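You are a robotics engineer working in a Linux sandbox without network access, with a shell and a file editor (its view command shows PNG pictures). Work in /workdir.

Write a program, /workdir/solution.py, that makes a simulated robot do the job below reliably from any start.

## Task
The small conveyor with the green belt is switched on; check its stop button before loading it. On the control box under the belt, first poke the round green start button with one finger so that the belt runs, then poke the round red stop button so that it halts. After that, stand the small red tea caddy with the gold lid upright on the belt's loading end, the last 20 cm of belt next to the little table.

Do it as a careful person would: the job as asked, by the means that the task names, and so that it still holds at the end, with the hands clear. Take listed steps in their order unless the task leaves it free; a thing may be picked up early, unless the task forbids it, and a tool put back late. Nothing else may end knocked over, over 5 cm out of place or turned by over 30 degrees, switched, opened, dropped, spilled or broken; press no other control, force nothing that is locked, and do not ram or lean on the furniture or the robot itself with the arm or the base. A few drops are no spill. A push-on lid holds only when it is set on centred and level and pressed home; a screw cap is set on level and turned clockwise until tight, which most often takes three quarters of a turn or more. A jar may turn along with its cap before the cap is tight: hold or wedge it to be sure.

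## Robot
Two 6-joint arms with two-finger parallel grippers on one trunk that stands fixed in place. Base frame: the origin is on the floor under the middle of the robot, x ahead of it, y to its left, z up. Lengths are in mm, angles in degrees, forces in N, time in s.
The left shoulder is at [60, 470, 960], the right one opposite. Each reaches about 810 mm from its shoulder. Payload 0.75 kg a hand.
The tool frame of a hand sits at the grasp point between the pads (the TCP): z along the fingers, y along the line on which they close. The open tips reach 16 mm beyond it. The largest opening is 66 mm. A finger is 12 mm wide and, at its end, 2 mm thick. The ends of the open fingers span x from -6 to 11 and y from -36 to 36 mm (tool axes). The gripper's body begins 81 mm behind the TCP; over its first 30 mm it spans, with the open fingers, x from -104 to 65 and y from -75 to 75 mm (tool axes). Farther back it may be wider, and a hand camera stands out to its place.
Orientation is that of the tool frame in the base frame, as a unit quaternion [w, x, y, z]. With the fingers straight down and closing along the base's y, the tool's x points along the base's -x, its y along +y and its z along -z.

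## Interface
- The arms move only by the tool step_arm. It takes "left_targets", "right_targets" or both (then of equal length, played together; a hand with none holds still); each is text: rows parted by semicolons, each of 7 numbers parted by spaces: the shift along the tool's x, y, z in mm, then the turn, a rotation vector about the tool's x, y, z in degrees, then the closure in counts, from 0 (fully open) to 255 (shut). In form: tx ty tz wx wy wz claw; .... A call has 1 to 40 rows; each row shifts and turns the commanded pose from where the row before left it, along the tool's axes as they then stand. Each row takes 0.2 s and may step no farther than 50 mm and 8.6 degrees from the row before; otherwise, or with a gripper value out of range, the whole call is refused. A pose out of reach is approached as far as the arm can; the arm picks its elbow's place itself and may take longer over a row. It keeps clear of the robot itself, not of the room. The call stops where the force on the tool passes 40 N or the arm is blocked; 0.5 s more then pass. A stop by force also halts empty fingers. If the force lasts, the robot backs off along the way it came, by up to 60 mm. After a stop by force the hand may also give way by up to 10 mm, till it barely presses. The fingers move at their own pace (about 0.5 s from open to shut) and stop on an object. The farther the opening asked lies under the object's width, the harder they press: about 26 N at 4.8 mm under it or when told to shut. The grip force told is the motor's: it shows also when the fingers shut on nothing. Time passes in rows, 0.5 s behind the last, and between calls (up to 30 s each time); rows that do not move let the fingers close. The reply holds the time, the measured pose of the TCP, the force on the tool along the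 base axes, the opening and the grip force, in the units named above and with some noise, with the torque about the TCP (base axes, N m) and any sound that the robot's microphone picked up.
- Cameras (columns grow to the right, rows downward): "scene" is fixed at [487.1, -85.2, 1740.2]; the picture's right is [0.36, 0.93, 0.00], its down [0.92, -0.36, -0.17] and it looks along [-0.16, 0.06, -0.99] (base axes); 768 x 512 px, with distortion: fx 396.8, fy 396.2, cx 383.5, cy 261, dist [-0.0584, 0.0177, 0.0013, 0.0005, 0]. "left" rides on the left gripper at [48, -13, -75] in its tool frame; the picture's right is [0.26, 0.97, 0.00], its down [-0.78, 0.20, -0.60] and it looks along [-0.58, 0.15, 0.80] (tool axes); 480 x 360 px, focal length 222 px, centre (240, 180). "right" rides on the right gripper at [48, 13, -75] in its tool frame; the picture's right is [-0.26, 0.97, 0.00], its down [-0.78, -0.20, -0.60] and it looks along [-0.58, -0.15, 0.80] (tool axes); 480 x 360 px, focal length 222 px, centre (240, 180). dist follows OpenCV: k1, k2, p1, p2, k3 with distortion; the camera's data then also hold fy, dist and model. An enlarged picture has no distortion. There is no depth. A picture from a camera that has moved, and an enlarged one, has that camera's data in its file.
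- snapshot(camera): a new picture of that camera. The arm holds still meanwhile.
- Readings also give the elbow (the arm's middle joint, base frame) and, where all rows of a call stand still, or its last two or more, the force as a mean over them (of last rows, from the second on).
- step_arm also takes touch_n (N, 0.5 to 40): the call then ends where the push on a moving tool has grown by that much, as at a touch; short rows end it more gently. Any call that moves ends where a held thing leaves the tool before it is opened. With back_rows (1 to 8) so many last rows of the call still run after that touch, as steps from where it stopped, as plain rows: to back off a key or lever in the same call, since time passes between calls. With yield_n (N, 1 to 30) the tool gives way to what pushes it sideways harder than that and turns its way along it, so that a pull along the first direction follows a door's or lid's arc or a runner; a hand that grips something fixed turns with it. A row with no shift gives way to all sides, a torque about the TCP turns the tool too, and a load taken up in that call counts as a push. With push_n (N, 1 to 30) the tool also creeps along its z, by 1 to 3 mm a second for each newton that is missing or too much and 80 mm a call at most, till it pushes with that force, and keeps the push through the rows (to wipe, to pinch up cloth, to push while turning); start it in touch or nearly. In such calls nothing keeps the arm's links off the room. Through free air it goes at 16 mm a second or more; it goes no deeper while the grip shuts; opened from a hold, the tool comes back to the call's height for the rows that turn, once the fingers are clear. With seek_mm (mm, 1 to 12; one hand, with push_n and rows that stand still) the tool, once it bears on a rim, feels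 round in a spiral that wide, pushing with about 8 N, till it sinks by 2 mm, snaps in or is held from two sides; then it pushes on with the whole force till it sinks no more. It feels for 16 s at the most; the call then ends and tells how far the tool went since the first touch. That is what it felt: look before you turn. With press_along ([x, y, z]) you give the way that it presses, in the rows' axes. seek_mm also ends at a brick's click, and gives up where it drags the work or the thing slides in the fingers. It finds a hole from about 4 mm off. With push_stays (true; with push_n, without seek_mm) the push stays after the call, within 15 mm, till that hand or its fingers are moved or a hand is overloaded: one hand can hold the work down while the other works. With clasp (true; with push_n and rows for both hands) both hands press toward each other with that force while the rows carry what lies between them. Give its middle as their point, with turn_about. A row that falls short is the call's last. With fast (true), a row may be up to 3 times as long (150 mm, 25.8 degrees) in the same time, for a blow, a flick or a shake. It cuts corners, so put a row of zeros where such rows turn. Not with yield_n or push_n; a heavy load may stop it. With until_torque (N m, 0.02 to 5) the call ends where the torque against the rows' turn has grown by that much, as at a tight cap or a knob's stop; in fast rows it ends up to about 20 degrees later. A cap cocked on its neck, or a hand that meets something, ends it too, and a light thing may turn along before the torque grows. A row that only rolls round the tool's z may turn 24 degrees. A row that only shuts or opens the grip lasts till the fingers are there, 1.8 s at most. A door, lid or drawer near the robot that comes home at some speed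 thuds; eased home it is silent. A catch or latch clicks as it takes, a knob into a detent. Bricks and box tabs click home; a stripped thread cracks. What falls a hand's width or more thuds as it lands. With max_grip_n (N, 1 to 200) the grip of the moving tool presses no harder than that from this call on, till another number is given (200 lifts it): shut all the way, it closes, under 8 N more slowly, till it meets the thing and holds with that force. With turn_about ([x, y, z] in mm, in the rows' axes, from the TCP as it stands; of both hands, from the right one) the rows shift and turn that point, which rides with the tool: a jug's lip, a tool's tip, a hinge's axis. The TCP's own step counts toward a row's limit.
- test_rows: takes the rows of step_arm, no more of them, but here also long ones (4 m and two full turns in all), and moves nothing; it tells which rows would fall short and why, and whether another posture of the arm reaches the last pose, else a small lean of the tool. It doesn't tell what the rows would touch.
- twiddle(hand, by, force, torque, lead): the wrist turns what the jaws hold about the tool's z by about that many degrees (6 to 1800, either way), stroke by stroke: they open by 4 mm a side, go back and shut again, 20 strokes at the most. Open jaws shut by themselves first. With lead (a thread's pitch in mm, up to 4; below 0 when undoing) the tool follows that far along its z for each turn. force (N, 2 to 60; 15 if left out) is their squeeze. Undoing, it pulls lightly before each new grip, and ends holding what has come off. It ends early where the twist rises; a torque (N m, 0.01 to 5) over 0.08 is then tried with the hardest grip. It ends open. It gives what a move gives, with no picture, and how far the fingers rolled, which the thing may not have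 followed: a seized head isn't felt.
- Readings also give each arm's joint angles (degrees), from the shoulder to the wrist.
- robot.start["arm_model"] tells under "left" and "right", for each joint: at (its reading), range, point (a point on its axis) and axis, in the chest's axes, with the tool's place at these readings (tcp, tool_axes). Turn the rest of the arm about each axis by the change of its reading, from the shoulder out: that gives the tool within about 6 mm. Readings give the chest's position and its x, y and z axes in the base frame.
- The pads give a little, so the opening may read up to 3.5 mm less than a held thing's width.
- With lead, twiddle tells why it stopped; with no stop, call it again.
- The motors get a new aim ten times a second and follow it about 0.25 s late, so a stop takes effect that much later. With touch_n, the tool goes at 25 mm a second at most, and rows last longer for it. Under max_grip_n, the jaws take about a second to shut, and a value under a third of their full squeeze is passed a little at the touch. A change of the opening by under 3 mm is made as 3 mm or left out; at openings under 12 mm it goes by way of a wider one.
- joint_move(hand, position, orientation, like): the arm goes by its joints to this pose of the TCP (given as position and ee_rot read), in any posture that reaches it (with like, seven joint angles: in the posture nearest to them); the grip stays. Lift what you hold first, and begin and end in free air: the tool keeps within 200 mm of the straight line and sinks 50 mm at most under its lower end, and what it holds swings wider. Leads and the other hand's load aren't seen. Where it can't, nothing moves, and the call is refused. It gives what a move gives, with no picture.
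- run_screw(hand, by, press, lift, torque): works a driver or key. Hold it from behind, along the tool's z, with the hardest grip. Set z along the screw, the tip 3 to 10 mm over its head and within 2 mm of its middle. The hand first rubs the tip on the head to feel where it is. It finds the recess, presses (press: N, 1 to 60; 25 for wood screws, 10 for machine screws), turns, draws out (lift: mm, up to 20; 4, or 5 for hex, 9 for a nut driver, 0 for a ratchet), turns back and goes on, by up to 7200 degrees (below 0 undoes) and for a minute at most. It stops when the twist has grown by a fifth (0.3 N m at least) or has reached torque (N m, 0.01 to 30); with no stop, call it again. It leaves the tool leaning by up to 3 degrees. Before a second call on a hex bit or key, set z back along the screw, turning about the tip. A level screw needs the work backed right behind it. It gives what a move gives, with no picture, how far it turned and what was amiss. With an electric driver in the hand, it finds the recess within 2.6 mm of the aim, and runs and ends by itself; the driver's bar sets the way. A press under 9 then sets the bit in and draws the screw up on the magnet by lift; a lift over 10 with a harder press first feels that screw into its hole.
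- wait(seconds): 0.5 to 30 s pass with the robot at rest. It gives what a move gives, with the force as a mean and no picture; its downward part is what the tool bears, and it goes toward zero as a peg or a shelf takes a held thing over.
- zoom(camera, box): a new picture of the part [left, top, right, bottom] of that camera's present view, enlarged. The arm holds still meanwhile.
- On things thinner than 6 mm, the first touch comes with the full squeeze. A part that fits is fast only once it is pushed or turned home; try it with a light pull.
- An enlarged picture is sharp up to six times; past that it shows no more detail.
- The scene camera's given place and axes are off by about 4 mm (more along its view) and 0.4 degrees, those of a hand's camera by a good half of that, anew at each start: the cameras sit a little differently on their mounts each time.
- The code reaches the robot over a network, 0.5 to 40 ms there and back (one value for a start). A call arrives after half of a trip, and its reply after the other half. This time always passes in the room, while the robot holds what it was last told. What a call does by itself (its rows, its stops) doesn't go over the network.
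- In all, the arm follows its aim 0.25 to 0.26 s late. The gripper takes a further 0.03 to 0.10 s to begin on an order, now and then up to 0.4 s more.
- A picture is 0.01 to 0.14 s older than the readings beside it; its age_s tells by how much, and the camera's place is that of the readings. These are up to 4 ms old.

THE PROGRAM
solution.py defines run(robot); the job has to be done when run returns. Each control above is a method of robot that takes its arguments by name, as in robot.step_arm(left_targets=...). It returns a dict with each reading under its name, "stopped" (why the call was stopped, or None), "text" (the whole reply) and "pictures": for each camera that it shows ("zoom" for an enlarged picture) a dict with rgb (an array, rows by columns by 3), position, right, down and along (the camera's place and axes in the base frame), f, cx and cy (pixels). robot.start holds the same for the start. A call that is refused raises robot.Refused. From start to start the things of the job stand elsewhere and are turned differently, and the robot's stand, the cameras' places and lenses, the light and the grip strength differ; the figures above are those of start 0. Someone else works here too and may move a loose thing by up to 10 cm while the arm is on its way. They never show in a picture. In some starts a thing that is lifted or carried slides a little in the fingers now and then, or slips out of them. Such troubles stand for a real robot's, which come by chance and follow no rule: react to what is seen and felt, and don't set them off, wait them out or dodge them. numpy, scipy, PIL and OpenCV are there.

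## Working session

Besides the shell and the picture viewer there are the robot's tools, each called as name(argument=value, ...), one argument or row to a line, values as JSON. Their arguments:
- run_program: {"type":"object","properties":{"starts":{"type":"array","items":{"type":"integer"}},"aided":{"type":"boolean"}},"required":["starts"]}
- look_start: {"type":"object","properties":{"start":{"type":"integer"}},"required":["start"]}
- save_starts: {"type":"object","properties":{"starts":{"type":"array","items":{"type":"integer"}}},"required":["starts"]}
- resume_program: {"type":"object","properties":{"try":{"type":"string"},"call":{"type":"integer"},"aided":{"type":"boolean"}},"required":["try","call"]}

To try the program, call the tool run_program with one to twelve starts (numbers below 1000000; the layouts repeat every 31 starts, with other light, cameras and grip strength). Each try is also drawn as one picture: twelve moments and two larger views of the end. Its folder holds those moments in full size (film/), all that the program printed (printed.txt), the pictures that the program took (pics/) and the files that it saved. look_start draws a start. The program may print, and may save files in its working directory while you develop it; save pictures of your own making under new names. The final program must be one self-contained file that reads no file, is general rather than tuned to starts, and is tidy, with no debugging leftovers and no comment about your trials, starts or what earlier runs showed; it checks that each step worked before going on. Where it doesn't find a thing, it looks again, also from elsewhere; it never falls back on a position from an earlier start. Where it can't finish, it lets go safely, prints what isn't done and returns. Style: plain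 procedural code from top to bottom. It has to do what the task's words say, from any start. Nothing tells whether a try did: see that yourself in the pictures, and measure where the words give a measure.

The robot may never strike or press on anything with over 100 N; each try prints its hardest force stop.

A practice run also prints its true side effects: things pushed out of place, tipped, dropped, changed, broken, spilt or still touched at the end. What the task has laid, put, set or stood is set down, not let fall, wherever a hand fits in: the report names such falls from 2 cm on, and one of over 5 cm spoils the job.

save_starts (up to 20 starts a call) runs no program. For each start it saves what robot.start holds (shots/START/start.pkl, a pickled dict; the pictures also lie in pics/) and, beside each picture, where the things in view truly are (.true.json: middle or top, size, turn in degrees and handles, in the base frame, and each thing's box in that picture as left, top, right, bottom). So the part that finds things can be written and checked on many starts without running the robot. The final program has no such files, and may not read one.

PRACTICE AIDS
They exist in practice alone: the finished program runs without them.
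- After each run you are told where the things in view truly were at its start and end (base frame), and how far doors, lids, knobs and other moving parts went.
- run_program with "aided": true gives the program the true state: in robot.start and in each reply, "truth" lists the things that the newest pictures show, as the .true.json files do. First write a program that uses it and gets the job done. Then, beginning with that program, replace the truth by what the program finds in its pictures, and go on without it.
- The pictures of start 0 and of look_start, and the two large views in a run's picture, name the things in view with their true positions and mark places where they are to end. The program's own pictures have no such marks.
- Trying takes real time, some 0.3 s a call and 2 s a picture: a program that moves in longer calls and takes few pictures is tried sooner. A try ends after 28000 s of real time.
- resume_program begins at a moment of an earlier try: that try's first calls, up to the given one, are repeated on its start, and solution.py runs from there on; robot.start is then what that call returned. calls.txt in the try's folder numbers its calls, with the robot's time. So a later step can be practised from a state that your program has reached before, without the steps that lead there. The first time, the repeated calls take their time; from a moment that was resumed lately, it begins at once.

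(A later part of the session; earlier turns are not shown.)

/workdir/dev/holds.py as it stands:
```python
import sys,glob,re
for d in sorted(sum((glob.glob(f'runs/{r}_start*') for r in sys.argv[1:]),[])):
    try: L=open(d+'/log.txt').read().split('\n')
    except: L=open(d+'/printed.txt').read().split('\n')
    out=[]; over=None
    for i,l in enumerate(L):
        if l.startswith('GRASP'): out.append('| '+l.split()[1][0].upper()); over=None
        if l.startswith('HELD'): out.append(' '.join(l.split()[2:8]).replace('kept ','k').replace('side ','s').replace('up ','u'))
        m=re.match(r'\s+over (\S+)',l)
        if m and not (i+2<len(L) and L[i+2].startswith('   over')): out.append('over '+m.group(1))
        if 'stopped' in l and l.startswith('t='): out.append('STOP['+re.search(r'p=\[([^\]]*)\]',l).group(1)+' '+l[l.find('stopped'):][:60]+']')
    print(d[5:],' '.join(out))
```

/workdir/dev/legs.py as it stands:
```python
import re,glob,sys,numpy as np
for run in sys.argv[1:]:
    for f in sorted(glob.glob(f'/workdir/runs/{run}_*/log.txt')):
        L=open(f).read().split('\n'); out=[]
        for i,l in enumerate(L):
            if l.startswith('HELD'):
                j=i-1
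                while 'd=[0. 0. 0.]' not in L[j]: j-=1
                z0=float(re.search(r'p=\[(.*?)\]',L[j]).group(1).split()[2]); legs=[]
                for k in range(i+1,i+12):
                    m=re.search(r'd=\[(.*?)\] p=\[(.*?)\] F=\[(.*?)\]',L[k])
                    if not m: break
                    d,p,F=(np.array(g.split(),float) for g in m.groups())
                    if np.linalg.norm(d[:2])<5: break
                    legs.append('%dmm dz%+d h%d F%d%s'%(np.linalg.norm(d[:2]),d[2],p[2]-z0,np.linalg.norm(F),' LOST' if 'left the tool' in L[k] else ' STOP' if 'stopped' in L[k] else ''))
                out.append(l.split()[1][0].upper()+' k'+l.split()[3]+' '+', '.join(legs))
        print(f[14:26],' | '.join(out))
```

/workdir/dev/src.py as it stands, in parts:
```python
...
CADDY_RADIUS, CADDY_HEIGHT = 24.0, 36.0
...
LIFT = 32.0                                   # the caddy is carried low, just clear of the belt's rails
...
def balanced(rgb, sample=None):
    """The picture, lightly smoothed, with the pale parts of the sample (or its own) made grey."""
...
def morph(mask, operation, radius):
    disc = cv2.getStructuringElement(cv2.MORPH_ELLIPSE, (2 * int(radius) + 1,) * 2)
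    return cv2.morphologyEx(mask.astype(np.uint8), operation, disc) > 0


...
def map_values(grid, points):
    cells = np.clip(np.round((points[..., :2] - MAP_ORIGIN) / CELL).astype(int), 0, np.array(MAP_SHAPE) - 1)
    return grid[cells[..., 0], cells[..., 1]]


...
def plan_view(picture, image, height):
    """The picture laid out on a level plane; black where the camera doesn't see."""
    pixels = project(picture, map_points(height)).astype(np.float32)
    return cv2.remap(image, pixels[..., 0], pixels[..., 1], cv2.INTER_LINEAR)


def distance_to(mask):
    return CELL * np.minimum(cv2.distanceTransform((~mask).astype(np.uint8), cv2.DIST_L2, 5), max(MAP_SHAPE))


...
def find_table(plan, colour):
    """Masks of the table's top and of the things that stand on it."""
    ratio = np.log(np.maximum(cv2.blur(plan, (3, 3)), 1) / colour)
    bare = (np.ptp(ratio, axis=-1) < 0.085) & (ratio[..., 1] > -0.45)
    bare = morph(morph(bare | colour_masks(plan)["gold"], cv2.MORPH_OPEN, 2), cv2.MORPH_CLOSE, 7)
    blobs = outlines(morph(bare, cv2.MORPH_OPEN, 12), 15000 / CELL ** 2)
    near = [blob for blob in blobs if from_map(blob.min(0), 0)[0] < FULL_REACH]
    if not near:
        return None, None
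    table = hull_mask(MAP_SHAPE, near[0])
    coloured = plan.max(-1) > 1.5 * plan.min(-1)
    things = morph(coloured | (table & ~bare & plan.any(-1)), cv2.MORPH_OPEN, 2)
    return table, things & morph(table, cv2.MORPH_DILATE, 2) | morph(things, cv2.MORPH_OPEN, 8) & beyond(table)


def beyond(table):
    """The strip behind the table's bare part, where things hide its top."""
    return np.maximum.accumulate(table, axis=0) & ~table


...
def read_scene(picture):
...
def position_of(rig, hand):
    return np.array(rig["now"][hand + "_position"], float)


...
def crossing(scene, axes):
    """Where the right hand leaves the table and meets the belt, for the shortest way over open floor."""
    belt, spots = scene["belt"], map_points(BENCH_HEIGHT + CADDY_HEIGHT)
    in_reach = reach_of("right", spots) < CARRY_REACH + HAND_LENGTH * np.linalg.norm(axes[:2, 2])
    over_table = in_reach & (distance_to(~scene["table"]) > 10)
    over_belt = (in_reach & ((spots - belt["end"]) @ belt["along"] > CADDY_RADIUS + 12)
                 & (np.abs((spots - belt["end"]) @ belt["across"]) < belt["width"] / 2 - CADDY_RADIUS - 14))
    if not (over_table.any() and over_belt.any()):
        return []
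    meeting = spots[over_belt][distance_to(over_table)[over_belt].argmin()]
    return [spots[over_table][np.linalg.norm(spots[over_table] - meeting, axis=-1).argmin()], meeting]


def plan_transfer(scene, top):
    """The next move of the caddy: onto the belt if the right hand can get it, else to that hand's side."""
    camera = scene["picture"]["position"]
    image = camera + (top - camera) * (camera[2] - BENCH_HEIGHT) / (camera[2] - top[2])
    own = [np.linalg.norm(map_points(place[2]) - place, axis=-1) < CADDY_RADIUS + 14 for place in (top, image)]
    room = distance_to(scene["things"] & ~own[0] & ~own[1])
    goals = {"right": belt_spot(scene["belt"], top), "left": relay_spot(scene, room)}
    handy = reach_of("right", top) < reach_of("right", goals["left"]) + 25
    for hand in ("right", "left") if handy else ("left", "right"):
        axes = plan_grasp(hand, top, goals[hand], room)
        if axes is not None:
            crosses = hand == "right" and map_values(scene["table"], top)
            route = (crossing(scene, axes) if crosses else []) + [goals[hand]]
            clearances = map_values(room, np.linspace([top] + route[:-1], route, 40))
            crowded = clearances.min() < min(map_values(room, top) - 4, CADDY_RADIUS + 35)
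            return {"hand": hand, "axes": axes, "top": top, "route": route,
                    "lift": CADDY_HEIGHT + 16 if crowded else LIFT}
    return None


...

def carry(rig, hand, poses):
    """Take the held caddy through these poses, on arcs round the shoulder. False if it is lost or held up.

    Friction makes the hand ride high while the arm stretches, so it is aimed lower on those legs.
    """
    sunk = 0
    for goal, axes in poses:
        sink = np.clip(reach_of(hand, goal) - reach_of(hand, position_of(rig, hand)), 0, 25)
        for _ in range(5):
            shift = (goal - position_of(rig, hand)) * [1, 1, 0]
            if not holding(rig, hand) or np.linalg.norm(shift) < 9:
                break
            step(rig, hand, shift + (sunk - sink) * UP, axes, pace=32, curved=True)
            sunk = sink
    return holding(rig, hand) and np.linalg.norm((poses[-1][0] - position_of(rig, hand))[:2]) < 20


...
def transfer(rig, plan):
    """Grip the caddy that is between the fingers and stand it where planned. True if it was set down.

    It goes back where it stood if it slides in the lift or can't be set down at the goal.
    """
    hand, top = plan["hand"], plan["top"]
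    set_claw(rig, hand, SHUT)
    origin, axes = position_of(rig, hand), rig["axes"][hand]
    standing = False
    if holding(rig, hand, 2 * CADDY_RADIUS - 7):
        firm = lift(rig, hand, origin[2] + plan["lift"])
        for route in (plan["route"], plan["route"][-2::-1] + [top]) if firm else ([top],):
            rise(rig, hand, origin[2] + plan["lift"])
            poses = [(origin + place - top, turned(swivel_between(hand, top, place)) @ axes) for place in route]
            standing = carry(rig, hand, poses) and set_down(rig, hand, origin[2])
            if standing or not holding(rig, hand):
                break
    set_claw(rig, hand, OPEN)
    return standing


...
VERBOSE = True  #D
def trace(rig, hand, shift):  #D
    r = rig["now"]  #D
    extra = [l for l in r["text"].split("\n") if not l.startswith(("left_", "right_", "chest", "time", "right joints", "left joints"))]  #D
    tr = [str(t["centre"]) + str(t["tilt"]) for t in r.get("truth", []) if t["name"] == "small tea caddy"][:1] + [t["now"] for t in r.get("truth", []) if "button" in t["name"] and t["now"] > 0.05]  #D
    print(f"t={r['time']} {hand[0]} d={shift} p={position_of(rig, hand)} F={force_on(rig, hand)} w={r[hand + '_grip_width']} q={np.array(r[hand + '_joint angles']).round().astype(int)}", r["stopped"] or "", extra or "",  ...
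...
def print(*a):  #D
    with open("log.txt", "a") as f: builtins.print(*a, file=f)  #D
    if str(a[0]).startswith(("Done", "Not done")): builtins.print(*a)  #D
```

run_program(
  starts=[334,335,336,337,338,339,340,341,342,343,344,345],
  aided=false,
)

```text
start 334: the program ran to its end; ended at 105 s after 112 calls; force stops 0; side effects: none; picture: runs/023_start334/film.png
truly, at the start (base frame, mm): date coder start button middle [418.0, -200.0, 708.0], slid to -0.0 (shut 0.0, open 5.0); date coder stop button middle [418.0, -250.0, 708.0], slid to -0.0 (shut 0.0, open 5.0); small tea caddy middle [407.0, 134.0, 818.0], turned 9.0 degrees; date coder infeed top [620.0, -170.0, 800.0], turned -90.0 degrees; small tea caddy middle [440.0, 264.0, 818.0], turned 90.0 degrees; date coder power switch middle [413.0, -130.0, 700.0], turned to 90.0 degrees (shut 0.0, open 90.0); ink cartridge middle [430.0, -710.0, 832.0], turned -90.0 degrees
truly, at the end (base frame, mm): date coder start button middle [418.0, -200.0, 708.0], slid to -0.0 (shut 0.0, open 5.0); date coder stop button middle [418.0, -250.0, 708.0], slid to -0.0 (shut 0.0, open 5.0); small tea caddy middle [638.0, -144.0, 818.0], turned -21.0 degrees; date coder infeed top [620.0, -170.0, 800.0], turned -90.0 degrees; ink cartridge middle [430.0, -710.0, 832.0], turned -90.0 degrees; small tea caddy middle [440.0, 264.0, 818.0], turned 90.0 degrees; packed tea box middle [680.0, 505.0, 830.0], turned 177.0 degrees
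truly, parts that move: date coder start button slides from 0 (shut) to 5 (open) mm: -0 at the start, -0 to 5 on the way, -0 at the end; date coder stop button slides from 0 (shut) to 5 (open) mm: -0 at the start, -0 to 5 on the way, -0 at the end; date coder power switch turns from 0 (shut) to 90 (open) degrees: 90 at the start, 90 to 90 on the way, 90 at the end
Done: the belt ran and stopped, and the red caddy stands on its loading end.

start 335: the program ran to its end; ended at 133 s after 144 calls; force stops 0; side effects: none; picture: runs/023_start335/film.png
truly, at the start (base frame, mm): date coder start button middle [418.0, -200.0, 708.0], slid to -0.0 (shut 0.0, open 5.0); date coder stop button middle [418.0, -250.0, 708.0], slid to -0.0 (shut 0.0, open 5.0); small tea caddy middle [377.0, 359.0, 818.0], turned 3.0 degrees; date coder infeed top [620.0, -170.0, 800.0], turned -90.0 degrees; ink cartridge middle [430.0, -710.0, 832.0], turned -90.0 degrees; date coder power switch middle [413.0, -130.0, 700.0], turned to 90.0 degrees (shut 0.0, open 90.0)
truly, at the end (base frame, mm): date coder start button middle [418.0, -200.0, 708.0], slid to -0.0 (shut 0.0, open 5.0); date coder stop button middle [418.0, -250.0, 708.0], slid to -0.0 (shut 0.0, open 5.0); small tea caddy middle [630.0, -131.0, 818.0], turned -50.0 degrees; date coder infeed top [620.0, -170.0, 800.0], turned -90.0 degrees; small tea caddy middle [440.0, 403.0, 818.0], turned 90.0 degrees; ink cartridge middle [430.0, -710.0, 832.0], turned -90.0 degrees; packed tea box middle [680.0, 505.0, 830.0], turned 177.0 degrees
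truly, parts that move: date coder start button slides from 0 (shut) to 5 (open) mm: -0 at the start, -0 to 5 on the way, -0 at the end; date coder stop button slides from 0 (shut) to 5 (open) mm: -0 at the start, -0 to 5 on the way, -0 at the end; date coder power switch turns from 0 (shut) to 90 (open) degrees: 90 at the start, 90 to 90 on the way, 90 at the end
Done: the belt ran and stopped, and the red caddy stands on its loading end.

start 336: the program ran to its end; ended at 145 s after 155 calls; force stops 0; side effects: none; picture: runs/023_start336/film.png
truly, at the start (base frame, mm): date coder start button middle [469.0, -150.0, 708.0], slid to -0.0 (shut 0.0, open 5.0); date coder stop button middle [469.0, -200.0, 708.0], slid to -0.0 (shut 0.0, open 5.0); small tea caddy middle [455.0, 242.0, 818.0], turned 57.0 degrees; date coder infeed top [670.0, -120.0, 800.0], turned -90.0 degrees; date coder power switch middle [463.0, -80.0, 700.0], turned to 90.0 degrees (shut 0.0, open 90.0); packed tea box middle [730.0, 210.0, 830.0], turned -177.0 degrees; small tea caddy middle [490.0, 462.0, 818.0], turned 90.0 degrees
truly, at the end (base frame, mm): date coder start button middle [469.0, -150.0, 708.0], slid to -0.0 (shut 0.0, open 5.0); date coder stop button middle [469.0, -200.0, 708.0], slid to -0.0 (shut 0.0, open 5.0); small tea caddy middle [639.0, -84.0, 818.0], turned 2.0 degrees; date coder infeed top [670.0, -120.0, 800.0], turned -90.0 degrees; ink cartridge middle [480.0, -660.0, 832.0], turned -90.0 degrees
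truly, parts that move: date coder start button slides from 0 (shut) to 5 (open) mm: -0 at the start, -0 to 5 on the way, -0 at the end; date coder stop button slides from 0 (shut) to 5 (open) mm: -0 at the start, -0 to 5 on the way, -0 at the end; date coder power switch turns from 0 (shut) to 90 (open) degrees: 90 at the start, 90 to 90 on the way, 90 at the end
Done: the belt ran and stopped, and the red caddy stands on its loading end.

start 337: the program ran to its end; ended at 96 s after 98 calls; force stops 0; side effects: none; picture: runs/023_start337/film.png
truly, at the start (base frame, mm): date coder start button middle [418.0, -200.0, 708.0], slid to -0.0 (shut 0.0, open 5.0); date coder stop button middle [418.0, -250.0, 708.0], slid to -0.0 (shut 0.0, open 5.0); small tea caddy middle [407.0, 92.0, 818.0], turned -100.0 degrees; date coder infeed top [620.0, -170.0, 800.0], turned -90.0 degrees; date coder power switch middle [413.0, -130.0, 700.0], turned to 90.0 degrees (shut 0.0, open 90.0); small tea caddy middle [405.0, 300.0, 818.0], turned 90.0 degrees; ink cartridge middle [430.0, -710.0, 832.0], turned -90.0 degrees
truly, at the end (base frame, mm): date coder start button middle [418.0, -200.0, 708.0], slid to -0.0 (shut 0.0, open 5.0); date coder stop button middle [418.0, -250.0, 708.0], slid to -0.0 (shut 0.0, open 5.0); small tea caddy middle [629.0, -142.0, 818.0], turned -131.0 degrees; date coder infeed top [620.0, -170.0, 800.0], turned -90.0 degrees; small tea caddy middle [405.0, 300.0, 818.0], turned 90.0 degrees; ink cartridge middle [430.0, -710.0, 832.0], turned -90.0 degrees; packed tea box middle [680.0, 505.0, 830.0], turned 177.0 degrees
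truly, parts that move: date coder start button slides from 0 (shut) to 5 (open) mm: -0 at the start, -0 to 5 on the way, -0 at the end; date coder stop button slides from 0 (shut) to 5 (open) mm: -0 at the start, -0 to 5 on the way, -0 at the end; date coder power switch turns from 0 (shut) to 90 (open) degrees: 90 at the start, 90 to 90 on the way, 90 at the end
Done: the belt ran and stopped, and the red caddy stands on its loading end.

start 338: the program ran to its end; ended at 181 s after 189 calls; force stops 0; side effects: none; picture: runs/023_start338/film.png
truly, at the start (base frame, mm): date coder start button middle [468.0, -150.0, 708.0], slid to -0.0 (shut 0.0, open 5.0); date coder stop button middle [468.0, -200.0, 708.0], slid to -0.0 (shut 0.0, open 5.0); small tea caddy middle [411.0, 196.0, 818.0], turned 117.0 degrees; date coder infeed top [670.0, -120.0, 800.0], turned -90.0 degrees; date coder power switch middle [463.0, -80.0, 700.0], turned to 90.0 degrees (shut 0.0, open 90.0); small tea caddy middle [490.0, 300.0, 818.0], turned 90.0 degrees; packed tea box middle [730.0, 210.0, 830.0], turned -177.0 degrees
truly, at the end (base frame, mm): date coder start button middle [468.0, -150.0, 708.0], slid to -0.0 (shut 0.0, open 5.0); date coder stop button middle [468.0, -200.0, 708.0], slid to -0.0 (shut 0.0, open 5.0); small tea caddy middle [657.0, -94.0, 818.0], turned 80.0 degrees; date coder infeed top [670.0, -120.0, 800.0], turned -90.0 degrees; ink cartridge middle [480.0, -660.0, 832.0], turned -90.0 degrees; small tea caddy middle [490.0, 300.0, 818.0], turned 90.0 degrees
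truly, parts that move: date coder start button slides from 0 (shut) to 5 (open) mm: -0 at the start, -0 to 5 on the way, -0 at the end; date coder stop button slides from 0 (shut) to 5 (open) mm: -0 at the start, -0 to 5 on the way, -0 at the end; date coder power switch turns from 0 (shut) to 90 (open) degrees: 90 at the start, 90 to 90 on the way, 90 at the end
Done: the belt ran and stopped, and the red caddy stands on its loading end.

start 339: the program ran to its end; ended at 131 s after 139 calls; force stops 0; side effects: none; picture: runs/023_start339/film.png
truly, at the start (base frame, mm): date coder start button middle [418.0, -200.0, 708.0], slid to -0.0 (shut 0.0, open 5.0); date coder stop button middle [418.0, -250.0, 708.0], slid to -0.0 (shut 0.0, open 5.0); small tea caddy middle [439.0, 344.0, 818.0], turned 141.0 degrees; date coder infeed top [620.0, -170.0, 800.0], turned -90.0 degrees; date coder power switch middle [413.0, -130.0, 700.0], turned to 90.0 degrees (shut 0.0, open 90.0); packed tea box middle [680.0, 160.0, 830.0], turned -177.0 degrees; packed tea box middle [680.0, 275.0, 830.0], turned -180.0 degrees; ink cartridge middle [430.0, -710.0, 832.0], turned -90.0 degrees; small tea caddy middle [440.0, 460.0, 818.0], turned 90.0 degrees
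truly, at the end (base frame, mm): date coder start button middle [418.0, -200.0, 708.0], slid to -0.0 (shut 0.0, open 5.0); date coder stop button middle [418.0, -250.0, 708.0], slid to -0.0 (shut 0.0, open 5.0); small tea caddy middle [637.0, -138.0, 818.0], turned 91.0 degrees; date coder infeed top [620.0, -170.0, 800.0], turned -90.0 degrees; small tea caddy middle [440.0, 460.0, 818.0], turned 90.0 degrees; ink cartridge middle [430.0, -710.0, 832.0], turned -90.0 degrees; packed tea box middle [680.0, 505.0, 830.0], turned 177.0 degrees
truly, parts that move: date coder start button slides from 0 (shut) to 5 (open) mm: -0 at the start, -0 to 5 on the way, -0 at the end; date coder stop button slides from 0 (shut) to 5 (open) mm: -0 at the start, -0 to 5 on the way, -0 at the end; date coder power switch turns from 0 (shut) to 90 (open) degrees: 90 at the start, 90 to 90 on the way, 90 at the end
Done: the belt ran and stopped, and the red caddy stands on its loading end.

start 340: the program ran to its end; ended at 99 s after 101 calls; force stops 0; side effects: none; picture: runs/023_start340/film.png
truly, at the start (base frame, mm): date coder start button middle [418.0, -200.0, 708.0], slid to -0.0 (shut 0.0, open 5.0); date coder stop button middle [418.0, -250.0, 708.0], slid to -0.0 (shut 0.0, open 5.0); small tea caddy middle [412.0, 119.0, 818.0], turned 102.0 degrees; date coder infeed top [620.0, -170.0, 800.0], turned -90.0 degrees; small tea caddy middle [440.0, 229.0, 818.0], turned 90.0 degrees; date coder power switch middle [413.0, -130.0, 700.0], turned to 90.0 degrees (shut 0.0, open 90.0); packed tea box middle [680.0, 160.0, 830.0], turned -177.0 degrees; ink cartridge middle [430.0, -710.0, 832.0], turned -90.0 degrees
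truly, at the end (base frame, mm): date coder start button middle [418.0, -200.0, 708.0], slid to -0.0 (shut 0.0, open 5.0); date coder stop button middle [418.0, -250.0, 708.0], slid to -0.0 (shut 0.0, open 5.0); small tea caddy middle [636.0, -146.0, 818.0], turned 73.0 degrees; date coder infeed top [620.0, -170.0, 800.0], turned -90.0 degrees; ink cartridge middle [430.0, -710.0, 832.0], turned -90.0 degrees; small tea caddy middle [440.0, 229.0, 818.0], turned 90.0 degrees; packed tea box middle [680.0, 505.0, 830.0], turned 177.0 degrees
truly, parts that move: date coder start button slides from 0 (shut) to 5 (open) mm: -0 at the start, -0 to 5 on the way, -0 at the end; date coder stop button slides from 0 (shut) to 5 (open) mm: -0 at the start, -0 to 5 on the way, -0 at the end; date coder power switch turns from 0 (shut) to 90 (open) degrees: 90 at the start, 90 to 90 on the way, 90 at the end
Done: the belt ran and stopped, and the red caddy stands on its loading end.

start 341: the program ran to its end; ended at 146 s after 157 calls; force stops 0; side effects: none; picture: runs/023_start341/film.png
truly, at the start (base frame, mm): date coder start button middle [418.0, -150.0, 708.0], slid to -0.0 (shut 0.0, open 5.0); date coder stop button middle [418.0, -200.0, 708.0], slid to -0.0 (shut 0.0, open 5.0); small tea caddy middle [381.0, 247.0, 818.0], turned 142.0 degrees; date coder infeed top [620.0, -120.0, 800.0], turned -90.0 degrees; ink cartridge middle [430.0, -660.0, 832.0], turned -90.0 degrees; date coder power switch middle [413.0, -80.0, 700.0], turned to 90.0 degrees (shut 0.0, open 90.0); packed tea box middle [680.0, 210.0, 830.0], turned -177.0 degrees
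truly, at the end (base frame, mm): date coder start button middle [418.0, -150.0, 708.0], slid to -0.0 (shut 0.0, open 5.0); date coder stop button middle [418.0, -200.0, 708.0], slid to -0.0 (shut 0.0, open 5.0); small tea caddy middle [634.0, -83.0, 818.0], turned 102.0 degrees; date coder infeed top [620.0, -120.0, 800.0], turned -90.0 degrees; small tea caddy middle [440.0, 457.0, 818.0], turned 90.0 degrees; ink cartridge middle [430.0, -660.0, 832.0], turned -90.0 degrees; packed tea box middle [680.0, 440.0, 830.0], turned -177.0 degrees
truly, parts that move: date coder start button slides from 0 (shut) to 5 (open) mm: -0 at the start, -0 to 5 on the way, -0 at the end; date coder stop button slides from 0 (shut) to 5 (open) mm: -0 at the start, -0 to 5 on the way, -0 at the end; date coder power switch turns from 0 (shut) to 90 (open) degrees: 90 at the start, 90 to 90 on the way, 90 at the end
Done: the belt ran and stopped, and the red caddy stands on its loading end.

start 342: the program ran to its end; ended at 127 s after 136 calls; force stops 0; side effects: none; picture: runs/023_start342/film.png
truly, at the start (base frame, mm): date coder start button middle [418.0, -150.0, 708.0], slid to -0.0 (shut 0.0, open 5.0); date coder stop button middle [418.0, -200.0, 708.0], slid to -0.0 (shut 0.0, open 5.0); small tea caddy middle [343.0, 179.0, 818.0], turned -6.0 degrees; date coder infeed top [620.0, -120.0, 800.0], turned -90.0 degrees; small tea caddy middle [347.0, 350.0, 818.0], turned 90.0 degrees; date coder power switch middle [413.0, -80.0, 700.0], turned to 90.0 degrees (shut 0.0, open 90.0); ink cartridge middle [430.0, -660.0, 832.0], turned -90.0 degrees
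truly, at the end (base frame, mm): date coder start button middle [418.0, -150.0, 708.0], slid to -0.0 (shut 0.0, open 5.0); date coder stop button middle [418.0, -200.0, 708.0], slid to -0.0 (shut 0.0, open 5.0); small tea caddy middle [626.0, -93.0, 818.0], turned -34.0 degrees; date coder infeed top [620.0, -120.0, 800.0], turned -90.0 degrees; small tea caddy middle [347.0, 350.0, 818.0], turned 90.0 degrees; ink cartridge middle [430.0, -660.0, 832.0], turned -90.0 degrees; packed tea box middle [680.0, 555.0, 830.0], turned 177.0 degrees
truly, parts that move: date coder start button slides from 0 (shut) to 5 (open) mm: -0 at the start, -0 to 5 on the way, -0 at the end; date coder stop button slides from 0 (shut) to 5 (open) mm: -0 at the start, -0 to 5 on the way, -0 at the end; date coder power switch turns from 0 (shut) to 90 (open) degrees: 90 at the start, 90 to 90 on the way, 90 at the end
Done: the belt ran and stopped, and the red caddy stands on its loading end.

start 343: the program ran to its end; ended at 177 s after 188 calls; force stops 0; side effects: none; picture: runs/023_start343/film.png
truly, at the start (base frame, mm): date coder start button middle [418.0, -200.0, 708.0], slid to -0.0 (shut 0.0, open 5.0); date coder stop button middle [418.0, -250.0, 708.0], slid to -0.0 (shut 0.0, open 5.0); small tea caddy middle [396.0, 119.0, 818.0], turned -82.0 degrees; date coder infeed top [620.0, -170.0, 800.0], turned -90.0 degrees; date coder power switch middle [413.0, -130.0, 700.0], turned to 90.0 degrees (shut 0.0, open 90.0); ink cartridge middle [430.0, -710.0, 832.0], turned -90.0 degrees
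truly, at the end (base frame, mm): date coder start button middle [418.0, -200.0, 708.0], slid to -0.0 (shut 0.0, open 5.0); date coder stop button middle [418.0, -250.0, 708.0], slid to -0.0 (shut 0.0, open 5.0); small tea caddy middle [638.0, -142.0, 818.0], turned -125.0 degrees; date coder infeed top [620.0, -170.0, 800.0], turned -90.0 degrees; ink cartridge middle [430.0, -710.0, 832.0], turned -90.0 degrees; small tea caddy middle [545.0, 300.0, 818.0], turned 90.0 degrees
truly, parts that move: date coder start button slides from 0 (shut) to 5 (open) mm: -0 at the start, -0 to 5 on the way, -0 at the end; date coder stop button slides from 0 (shut) to 5 (open) mm: -0 at the start, -0 to 5 on the way, -0 at the end; date coder power switch turns from 0 (shut) to 90 (open) degrees: 90 at the start, 90 to 90 on the way, 90 at the end
Done: the belt ran and stopped, and the red caddy stands on its loading end.

start 344: the program ran to its end; ended at 136 s after 142 calls; force stops 0; side effects: none; picture: runs/023_start344/film.png
truly, at the start (base frame, mm): date coder start button middle [418.0, -200.0, 708.0], slid to -0.0 (shut 0.0, open 5.0); date coder stop button middle [418.0, -250.0, 708.0], slid to -0.0 (shut 0.0, open 5.0); small tea caddy middle [563.0, 253.0, 818.0], turned -50.0 degrees; date coder infeed top [620.0, -170.0, 800.0], turned -90.0 degrees; date coder power switch middle [413.0, -130.0, 700.0], turned to 90.0 degrees (shut 0.0, open 90.0); packed tea box middle [680.0, 160.0, 830.0], turned -177.0 degrees; small tea caddy middle [440.0, 395.0, 818.0], turned 90.0 degrees; packed tea box middle [680.0, 275.0, 830.0], turned -180.0 degrees
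truly, at the end (base frame, mm): date coder start button middle [418.0, -200.0, 708.0], slid to -0.0 (shut 0.0, open 5.0); date coder stop button middle [418.0, -250.0, 708.0], slid to -0.0 (shut 0.0, open 5.0); small tea caddy middle [638.0, -138.0, 818.0], turned -96.0 degrees; date coder infeed top [620.0, -170.0, 800.0], turned -90.0 degrees; ink cartridge middle [430.0, -710.0, 832.0], turned -90.0 degrees; packed tea box middle [680.0, 505.0, 830.0], turned 177.0 degrees
truly, parts that move: date coder start button slides from 0 (shut) to 5 (open) mm: -0 at the start, -0 to 5 on the way, -0 at the end; date coder stop button slides from 0 (shut) to 5 (open) mm: -0 at the start, -0 to 5 on the way, -0 at the end; date coder power switch turns from 0 (shut) to 90 (open) degrees: 90 at the start, 90 to 90 on the way, 90 at the end
Done: the belt ran and stopped, and the red caddy stands on its loading end.

start 345: the program ran to its end; ended at 130 s after 141 calls; force stops 0; side effects: none; picture: runs/023_start345/film.png
truly, at the start (base frame, mm): date coder start button middle [418.0, -200.0, 708.0], slid to -0.0 (shut 0.0, open 5.0); date coder stop button middle [418.0, -250.0, 708.0], slid to -0.0 (shut 0.0, open 5.0); small tea caddy middle [418.0, 198.0, 818.0], turned -126.0 degrees; date coder infeed top [620.0, -170.0, 800.0], turned -90.0 degrees; date coder power switch middle [413.0, -130.0, 700.0], turned to 90.0 degrees (shut 0.0, open 90.0); small tea caddy middle [387.0, 300.0, 818.0], turned 90.0 degrees; ink cartridge middle [430.0, -710.0, 832.0], turned -90.0 degrees
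truly, at the end (base frame, mm): date coder start button middle [418.0, -200.0, 708.0], slid to -0.0 (shut 0.0, open 5.0); date coder stop button middle [418.0, -250.0, 708.0], slid to -0.0 (shut 0.0, open 5.0); small tea caddy middle [626.0, -147.0, 818.0], turned -157.0 degrees; date coder infeed top [620.0, -170.0, 800.0], turned -90.0 degrees; small tea caddy middle [387.0, 300.0, 818.0], turned 90.0 degrees; ink cartridge middle [430.0, -710.0, 832.0], turned -90.0 degrees; packed tea box middle [680.0, 505.0, 830.0], turned 177.0 degrees
truly, parts that move: date coder start button slides from 0 (shut) to 5 (open) mm: -0 at the start, -0 to 5 on the way, -0 at the end; date coder stop button slides from 0 (shut) to 5 (open) mm: -0 at the start, -0 to 5 on the way, -0 at the end; date coder power switch turns from 0 (shut) to 90 (open) degrees: 90 at the start, 90 to 90 on the way, 90 at the end
Done: the belt ran and stopped, and the red caddy stands on its loading end.
```

```bash
cd /workdir && python3 dev/legs.py 023; python3 dev/holds.py 023 | cut -c1-200
```

```text
023_start334 R k0.98 153mm dz-20 h43 F25, 126mm dz+20 h42 F19, 124mm dz-25 h41 F18
023_start335 L k0.97 276mm dz-25 h18 F16 | R k0.99 87mm dz-25 h36 F29, 116mm dz+25 h39 F22, 126mm dz-25 h37 F22
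023_start336 L k1.00 184mm dz+0 h34 F9 | R k0.99 91mm dz-25 h40 F28, 161mm dz+25 h35 F29, 97mm dz+0 h36 F29
023_start337 R k0.94 97mm dz-25 h37 F30, 133mm dz+25 h41 F25, 121mm dz-24 h37 F22
023_start338 L k0.95 62mm dz-15 h31 F14 | R k1.00 101mm dz-25 h36 F31, 170mm dz+25 h33 F31, 97mm dz+0 h33 F32
023_start339 L k1.00 253mm dz-25 h22 F18 | R k0.99 94mm dz-25 h36 F31, 122mm dz+25 h42 F23, 123mm dz-25 h38 F23
023_start340 R k0.99 137mm dz-25 h36 F31, 129mm dz+25 h42 F21, 122mm dz-25 h38 F16
023_start341 L k0.94 109mm dz-25 h20 F13 | R k0.93 100mm dz-25 h36 F33, 135mm dz+25 h36 F25, 124mm dz-21 h39 F25
023_start342 L k0.99 51mm dz-25 h22 F13 | R k0.96 104mm dz-25 h35 F30, 143mm dz+25 h36 F28, 117mm dz-12 h49 F22
023_start343 R k0.99 96mm dz-13 h49 F9 LOST | L k1.00 103mm dz+0 h45 F19 | R k0.99 81mm dz-25 h40 F29, 121mm dz+25 h44 F22, 127mm dz-25 h42 F21
023_start344 L k0.99 197mm dz+0 h37 F21 | R k0.94 79mm dz-25 h35 F32, 121mm dz+25 h40 F23, 125mm dz-25 h38 F23
023_start345 L k0.99 132mm dz-25 h23 F19 | R k0.93 65mm dz-17 h67 F32, 116mm dz+17 h63 F23, 123mm dz-25 h59 F22
023_start334 | R k0.98 of 8113 over -1.2
023_start335 | L k0.97 of 2310 over -0.8 | R k0.99 of 8282 over -0.6
023_start336 | L k1.00 of 2380 over 0.3 | R k0.99 of 7723 over -1.2
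023_start337 | R k0.94 of 5129 over 0.3
023_start338 | L k0.95 of 3148 over -0.8 | R k1.00 of 6661 over -0.9
023_start339 | L k1.00 of 2979 over 1.4 | R k0.99 of 7284 over 0.7
023_start340 | R k0.99 of 6135 over 0.0
023_start341 | L k0.94 of 2646 over 0.2 | R k0.93 of 7333 over -5.4
023_start342 | L k0.99 of 2171 over -0.6 | R k0.96 of 7959 over 2.6
023_start343 | R k0.99 of 7229 STOP[541.8  68.2 882.2 stopped in row 4 (right hand): the held thing left the tool;] | L k1.00 of 5422 over 0.1 | R k0.99 of 6742 over -0.4
023_start344 | L k0.99 of 2905 over 0.1 | R k0.94 of 6743 over -3.6
023_start345 | L k0.99 of 2754 over -0.3 | R k0.93 of 6235 over 1.0
```

```bash
cd /workdir && grep -h "lift 52" runs/01[345]_*/log.txt runs/02[23]_*/log.txt | cut -c1-200; grep -c "^plan" runs/01[345]_*/log.txt runs/02[23]_*/log.txt | awk -F: '{s+=$2} END {print s, "plans"}'; cat > /tmp/v.py <<'E'
import glob, sys, numpy as np, importlib.util, cv2
sys.path.insert(0,'/workdir/dev'); import lib
spec=importlib.util.spec_from_file_location('s','/workdir/dev/src.py'); s=importlib.util.module_from_spec(spec); spec.loader.exec_module(s)
ps=sorted(glob.glob('/workdir/runs/023_start345/pics/*_scene.png'))
pic=lib.pic(ps[-2]); sc=s.read_scene(pic); b=sc['belt']
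top=min(sc['lids'],key=lambda l:np.linalg.norm(l-b['end']))
p=s.plan_transfer(sc,top)
plan=np.clip(s.plan_view(pic,s.balanced(pic['rgb']),800),0,255).astype(np.uint8)[...,::-1].copy()
plan=cv2.resize(plan,None,fx=3,fy=3,interpolation=cv2.INTER_CUBIC)
for m,c in ((sc['things'],(255,0,255)),(sc['table'],(255,128,0))):
    cs,_=cv2.findContours(cv2.resize(m.astype(np.uint8),None,fx=3,fy=3,interpolation=cv2.INTER_NEAREST),cv2.RETR_LIST,cv2.CHAIN_APPROX_NONE); cv2.drawContours(plan,cs,-1,c,1)
pts=((np.array([top]+p['route'])[:,:2]-s.MAP_ORIGIN)/2*3)[:,::-1].astype(np.int32)
cv2.polylines(plan,[pts],False,(0,0,255),2)
cv2.imwrite('/tmp/route.png',plan[100:1100,800:1900]); print(p['lift'])
E
python3 /tmp/v.py
```

```text
plan right [392.7 121.4 836. ] to [array([442., 130., 836.]), array([638.5, -98.2, 836. ])] lift 52.0 swivel 0 pitch 42 wrist 530
plan right [449.4  88.  836. ] to [ 635. -142.  836.] lift 52.0 swivel -10 pitch 42 wrist 535
plan left [355. 253. 836.] to [372. 134. 836.] lift 52.0 swivel -40 pitch 76 wrist 336
plan right [470.  70. 836.] to [530.  42. 836.] [530. -72. 836.] [ 622.3 -154.5  836. ] lift 52.0 swivel -10 pitch 44 wrist 537
127 plans
52.0
```

View /tmp/route.png

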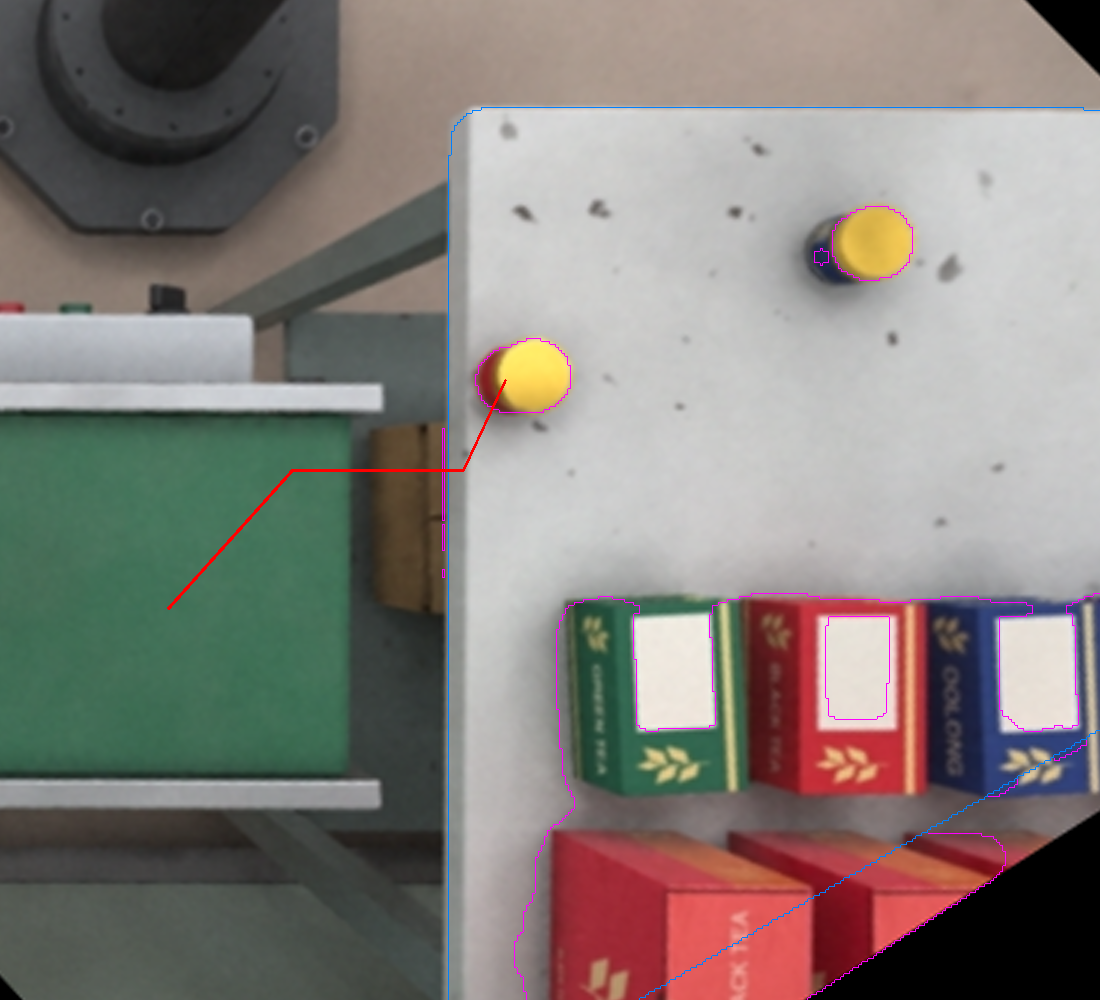

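```bash
cd /workdir && cp dev/src.py dev/src_023.py && python3 - <<'E'
p='/workdir/dev/src.py'
s=open(p).read()
def rep(a,b):
    global s
    assert s.count(a)==1,(a,s.count(a))
    s=s.replace(a,b)
rep('''    things = morph(coloured | (table & ~bare & plan.any(-1)), cv2.MORPH_OPEN, 2)
    return table, things & morph(table, cv2.MORPH_DILATE, 2) | morph(things, cv2.MORPH_OPEN, 8) & beyond(table)
''','''    things = coloured | (table & ~bare & plan.any(-1))
    return table, morph(things & table, cv2.MORPH_OPEN, 2) | morph(things, cv2.MORPH_OPEN, 8) & beyond(table)
''')
rep('''(distance_to(~scene["table"]) > 10)''','''(distance_to(~scene["table"]) > 20)''')
rep('''            return {"hand": hand, "axes": axes, "top": top, "route": route,
                    "lift": CADDY_HEIGHT + 16 if crowded else LIFT}
''','''            height, leeway = (CADDY_HEIGHT + 16, 0) if crowded else (LIFT, 25)
            return {"hand": hand, "axes": axes, "top": top, "route": route, "lift": height, "leeway": leeway}
''')
rep('''def carry(rig, hand, poses):''','''def carry(rig, hand, poses, leeway):''')
rep('''    Friction makes the hand ride high while the arm stretches, so it is aimed lower on those legs.
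''','''    Friction makes the hand ride high while the arm stretches, so it is aimed lower then, by the leeway at most.
''')
rep('''position_of(rig, hand)), 0, 25)''','''position_of(rig, hand)), 0, leeway)''')
rep('''standing = carry(rig, hand, poses) and''','''standing = carry(rig, hand, poses, plan["leeway"]) and''')
open(p,'w').write(s)
E
cat > /tmp/cmp.py <<'E'
import glob, sys, numpy as np, importlib.util
from multiprocessing import Pool
sys.path.insert(0,'/workdir/dev'); import lib
def mod(p):
    spec=importlib.util.spec_from_file_location('s',p); s=importlib.util.module_from_spec(spec); spec.loader.exec_module(s); return s
A,B=mod('/workdir/dev/src_023.py'),mod('/workdir/dev/src.py')
def one(p):
    pic=lib.pic(p); a,b=A.read_scene(pic),B.read_scene(pic)
    if not a: return None
    out=[]
    for top in a['lids']:
        if not A.map_values(a['table'],top): continue
        pa,pb=A.plan_transfer(a,top),B.plan_transfer(b,top)
        if (pa is None)!=(pb is None): out.append('NONE'); continue
        if pa is None: continue
        ang=np.degrees(np.arccos(np.clip((np.trace(pa['axes'].T@pb['axes'])-1)/2,-1,1)))
        dg=np.linalg.norm(pa['route'][-1]-pb['route'][-1])
        if pa['hand']!=pb['hand'] or ang>1 or dg>3 or pa['lift']!=pb['lift']: out.append((pa['hand'],pb['hand'],round(ang),round(dg),pa['lift'],pb['lift']))
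        if pb['hand']=='right' and len(pb['route'])!=3: out.append('no crossing')
    return p[14:],int((a['things']&~b['things']).sum()),int((b['things']&~a['things']).sum()),out
ps=[p for r in ('013','014','016','021','023') for p in sorted(glob.glob(f'/workdir/runs/{r}_*/pics/*_scene.png')) if '000_' not in p]
with Pool(4) as P: R=[r for r in P.map(one,ps) if r]
print(len(ps),len(R),'max removed',max(r[1] for r in R),'max added',max(r[2] for r in R))
for r in R:
    if r[3]: print(r)
E
time python3 /tmp/cmp.py
```

```text
256 256 max removed 146 max added 5
('014_start177/pics/180_scene.png', 126, 0, [('right', 'right', 0, 0, 52.0, 32.0)])
('023_start345/pics/003_scene.png', 63, 0, [('left', 'left', 0, 4, 32.0, 32.0), ('left', 'left', 0, 4, 52.0, 52.0)])
('023_start345/pics/063_scene.png', 79, 0, [('left', 'left', 0, 4, 32.0, 32.0), ('left', 'left', 0, 4, 52.0, 52.0)])
('023_start345/pics/107_scene.png', 78, 0, [('right', 'right', 10, 0, 52.0, 32.0)])
('023_start345/pics/160_scene.png', 75, 0, [('left', 'left', 0, 4, 32.0, 32.0)])
real	2m0.195s
user	3m40.440s
sys	0m13.641s
```

```bash
cd /workdir && grep -v '#D$' dev/src.py > solution.py && python3 -m py_compile solution.py && rm -rf __pycache__ && cp solution.py dev/final_024.py && grep -c "VERBOSE\|trace\|open(" solution.py; awk 'length > 120 {print FNR": "length}' solution.py; diff dev/final_016.py solution.py
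```

```text
0
16a17
> CARRY_REACH = 565.0                           # shoulder to wrist, at most, on the way with the caddy
314,315c315,316
<     things = morph(coloured | (table & ~bare & plan.any(-1)), cv2.MORPH_OPEN, 2)
<     return table, things & morph(table, cv2.MORPH_DILATE, 2) | morph(things, cv2.MORPH_OPEN, 8) & beyond(table)
---
>     things = coloured | (table & ~bare & plan.any(-1))
>     return table, morph(things & table, cv2.MORPH_OPEN, 2) | morph(things, cv2.MORPH_OPEN, 8) & beyond(table)
618a620,632
> def crossing(scene, axes):
>     """Where the right hand leaves the table and meets the belt, for the shortest way over open floor."""
>     belt, spots = scene["belt"], map_points(BENCH_HEIGHT + CADDY_HEIGHT)
>     in_reach = reach_of("right", spots) < CARRY_REACH + HAND_LENGTH * np.linalg.norm(axes[:2, 2])
>     over_table = in_reach & (distance_to(~scene["table"]) > 20)
>     over_belt = (in_reach & ((spots - belt["end"]) @ belt["along"] > CADDY_RADIUS + 12)
>                  & (np.abs((spots - belt["end"]) @ belt["across"]) < belt["width"] / 2 - CADDY_RADIUS - 14))
>     if not (over_table.any() and over_belt.any()):
>         return []
>     meeting = spots[over_belt][distance_to(over_table)[over_belt].argmin()]
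>     return [spots[over_table][np.linalg.norm(spots[over_table] - meeting, axis=-1).argmin()], meeting]
> 
> 
630,633c644,649
<             clearances = map_values(room, np.linspace(top, goals[hand], 40))
<             crowded = clearances.min() < min(clearances[0] - 4, CADDY_RADIUS + 35)
<             return {"hand": hand, "axes": axes, "top": top, "goal": goals[hand],
<                     "lift": CADDY_HEIGHT + 16 if crowded else LIFT}
---
>             crosses = hand == "right" and map_values(scene["table"], top)
>             route = (crossing(scene, axes) if crosses else []) + [goals[hand]]
>             clearances = map_values(room, np.linspace([top] + route[:-1], route, 40))
>             crowded = clearances.min() < min(map_values(room, top) - 4, CADDY_RADIUS + 35)
>             height, leeway = (CADDY_HEIGHT + 16, 0) if crowded else (LIFT, 25)
>             return {"hand": hand, "axes": axes, "top": top, "route": route, "lift": height, "leeway": leeway}
728,729c744,745
< def carry(rig, hand, goal, axes):
<     """Take the held caddy over a place, on an arc round the shoulder. False if it is lost or held up.
---
> def carry(rig, hand, poses, leeway):
>     """Take the held caddy through these poses, on arcs round the shoulder. False if it is lost or held up.
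731c747
<     The height is left alone: friction makes the hand ride high at times, but never lower than it was lifted.
---
>     Friction makes the hand ride high while the arm stretches, so it is aimed lower then, by the leeway at most.
733,738c749,758
<     for _ in range(5):
<         shift = (goal - position_of(rig, hand)) * [1, 1, 0]
<         if not holding(rig, hand) or np.linalg.norm(shift) < 9:
<             break
<         step(rig, hand, shift, axes, pace=32, curved=True)
<     return holding(rig, hand) and np.linalg.norm((goal - position_of(rig, hand))[:2]) < 20
---
>     sunk = 0
>     for goal, axes in poses:
>         sink = np.clip(reach_of(hand, goal) - reach_of(hand, position_of(rig, hand)), 0, leeway)
>         for _ in range(5):
>             shift = (goal - position_of(rig, hand)) * [1, 1, 0]
>             if not holding(rig, hand) or np.linalg.norm(shift) < 9:
>                 break
>             step(rig, hand, shift + (sunk - sink) * UP, axes, pace=32, curved=True)
>             sunk = sink
>     return holding(rig, hand) and np.linalg.norm((poses[-1][0] - position_of(rig, hand))[:2]) < 20
773c793
<         for place in (plan["goal"], top) if firm else (top,):
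---
>         for route in (plan["route"], plan["route"][-2::-1] + [top]) if firm else ([top],):
775,776c795,796
<             standing = (carry(rig, hand, origin + place - top, turned(swivel_between(hand, top, place)) @ axes)
<                         and set_down(rig, hand, origin[2]))
---
>             poses = [(origin + place - top, turned(swivel_between(hand, top, place)) @ axes) for place in route]
>             standing = carry(rig, hand, poses, plan["leeway"]) and set_down(rig, hand, origin[2])
```

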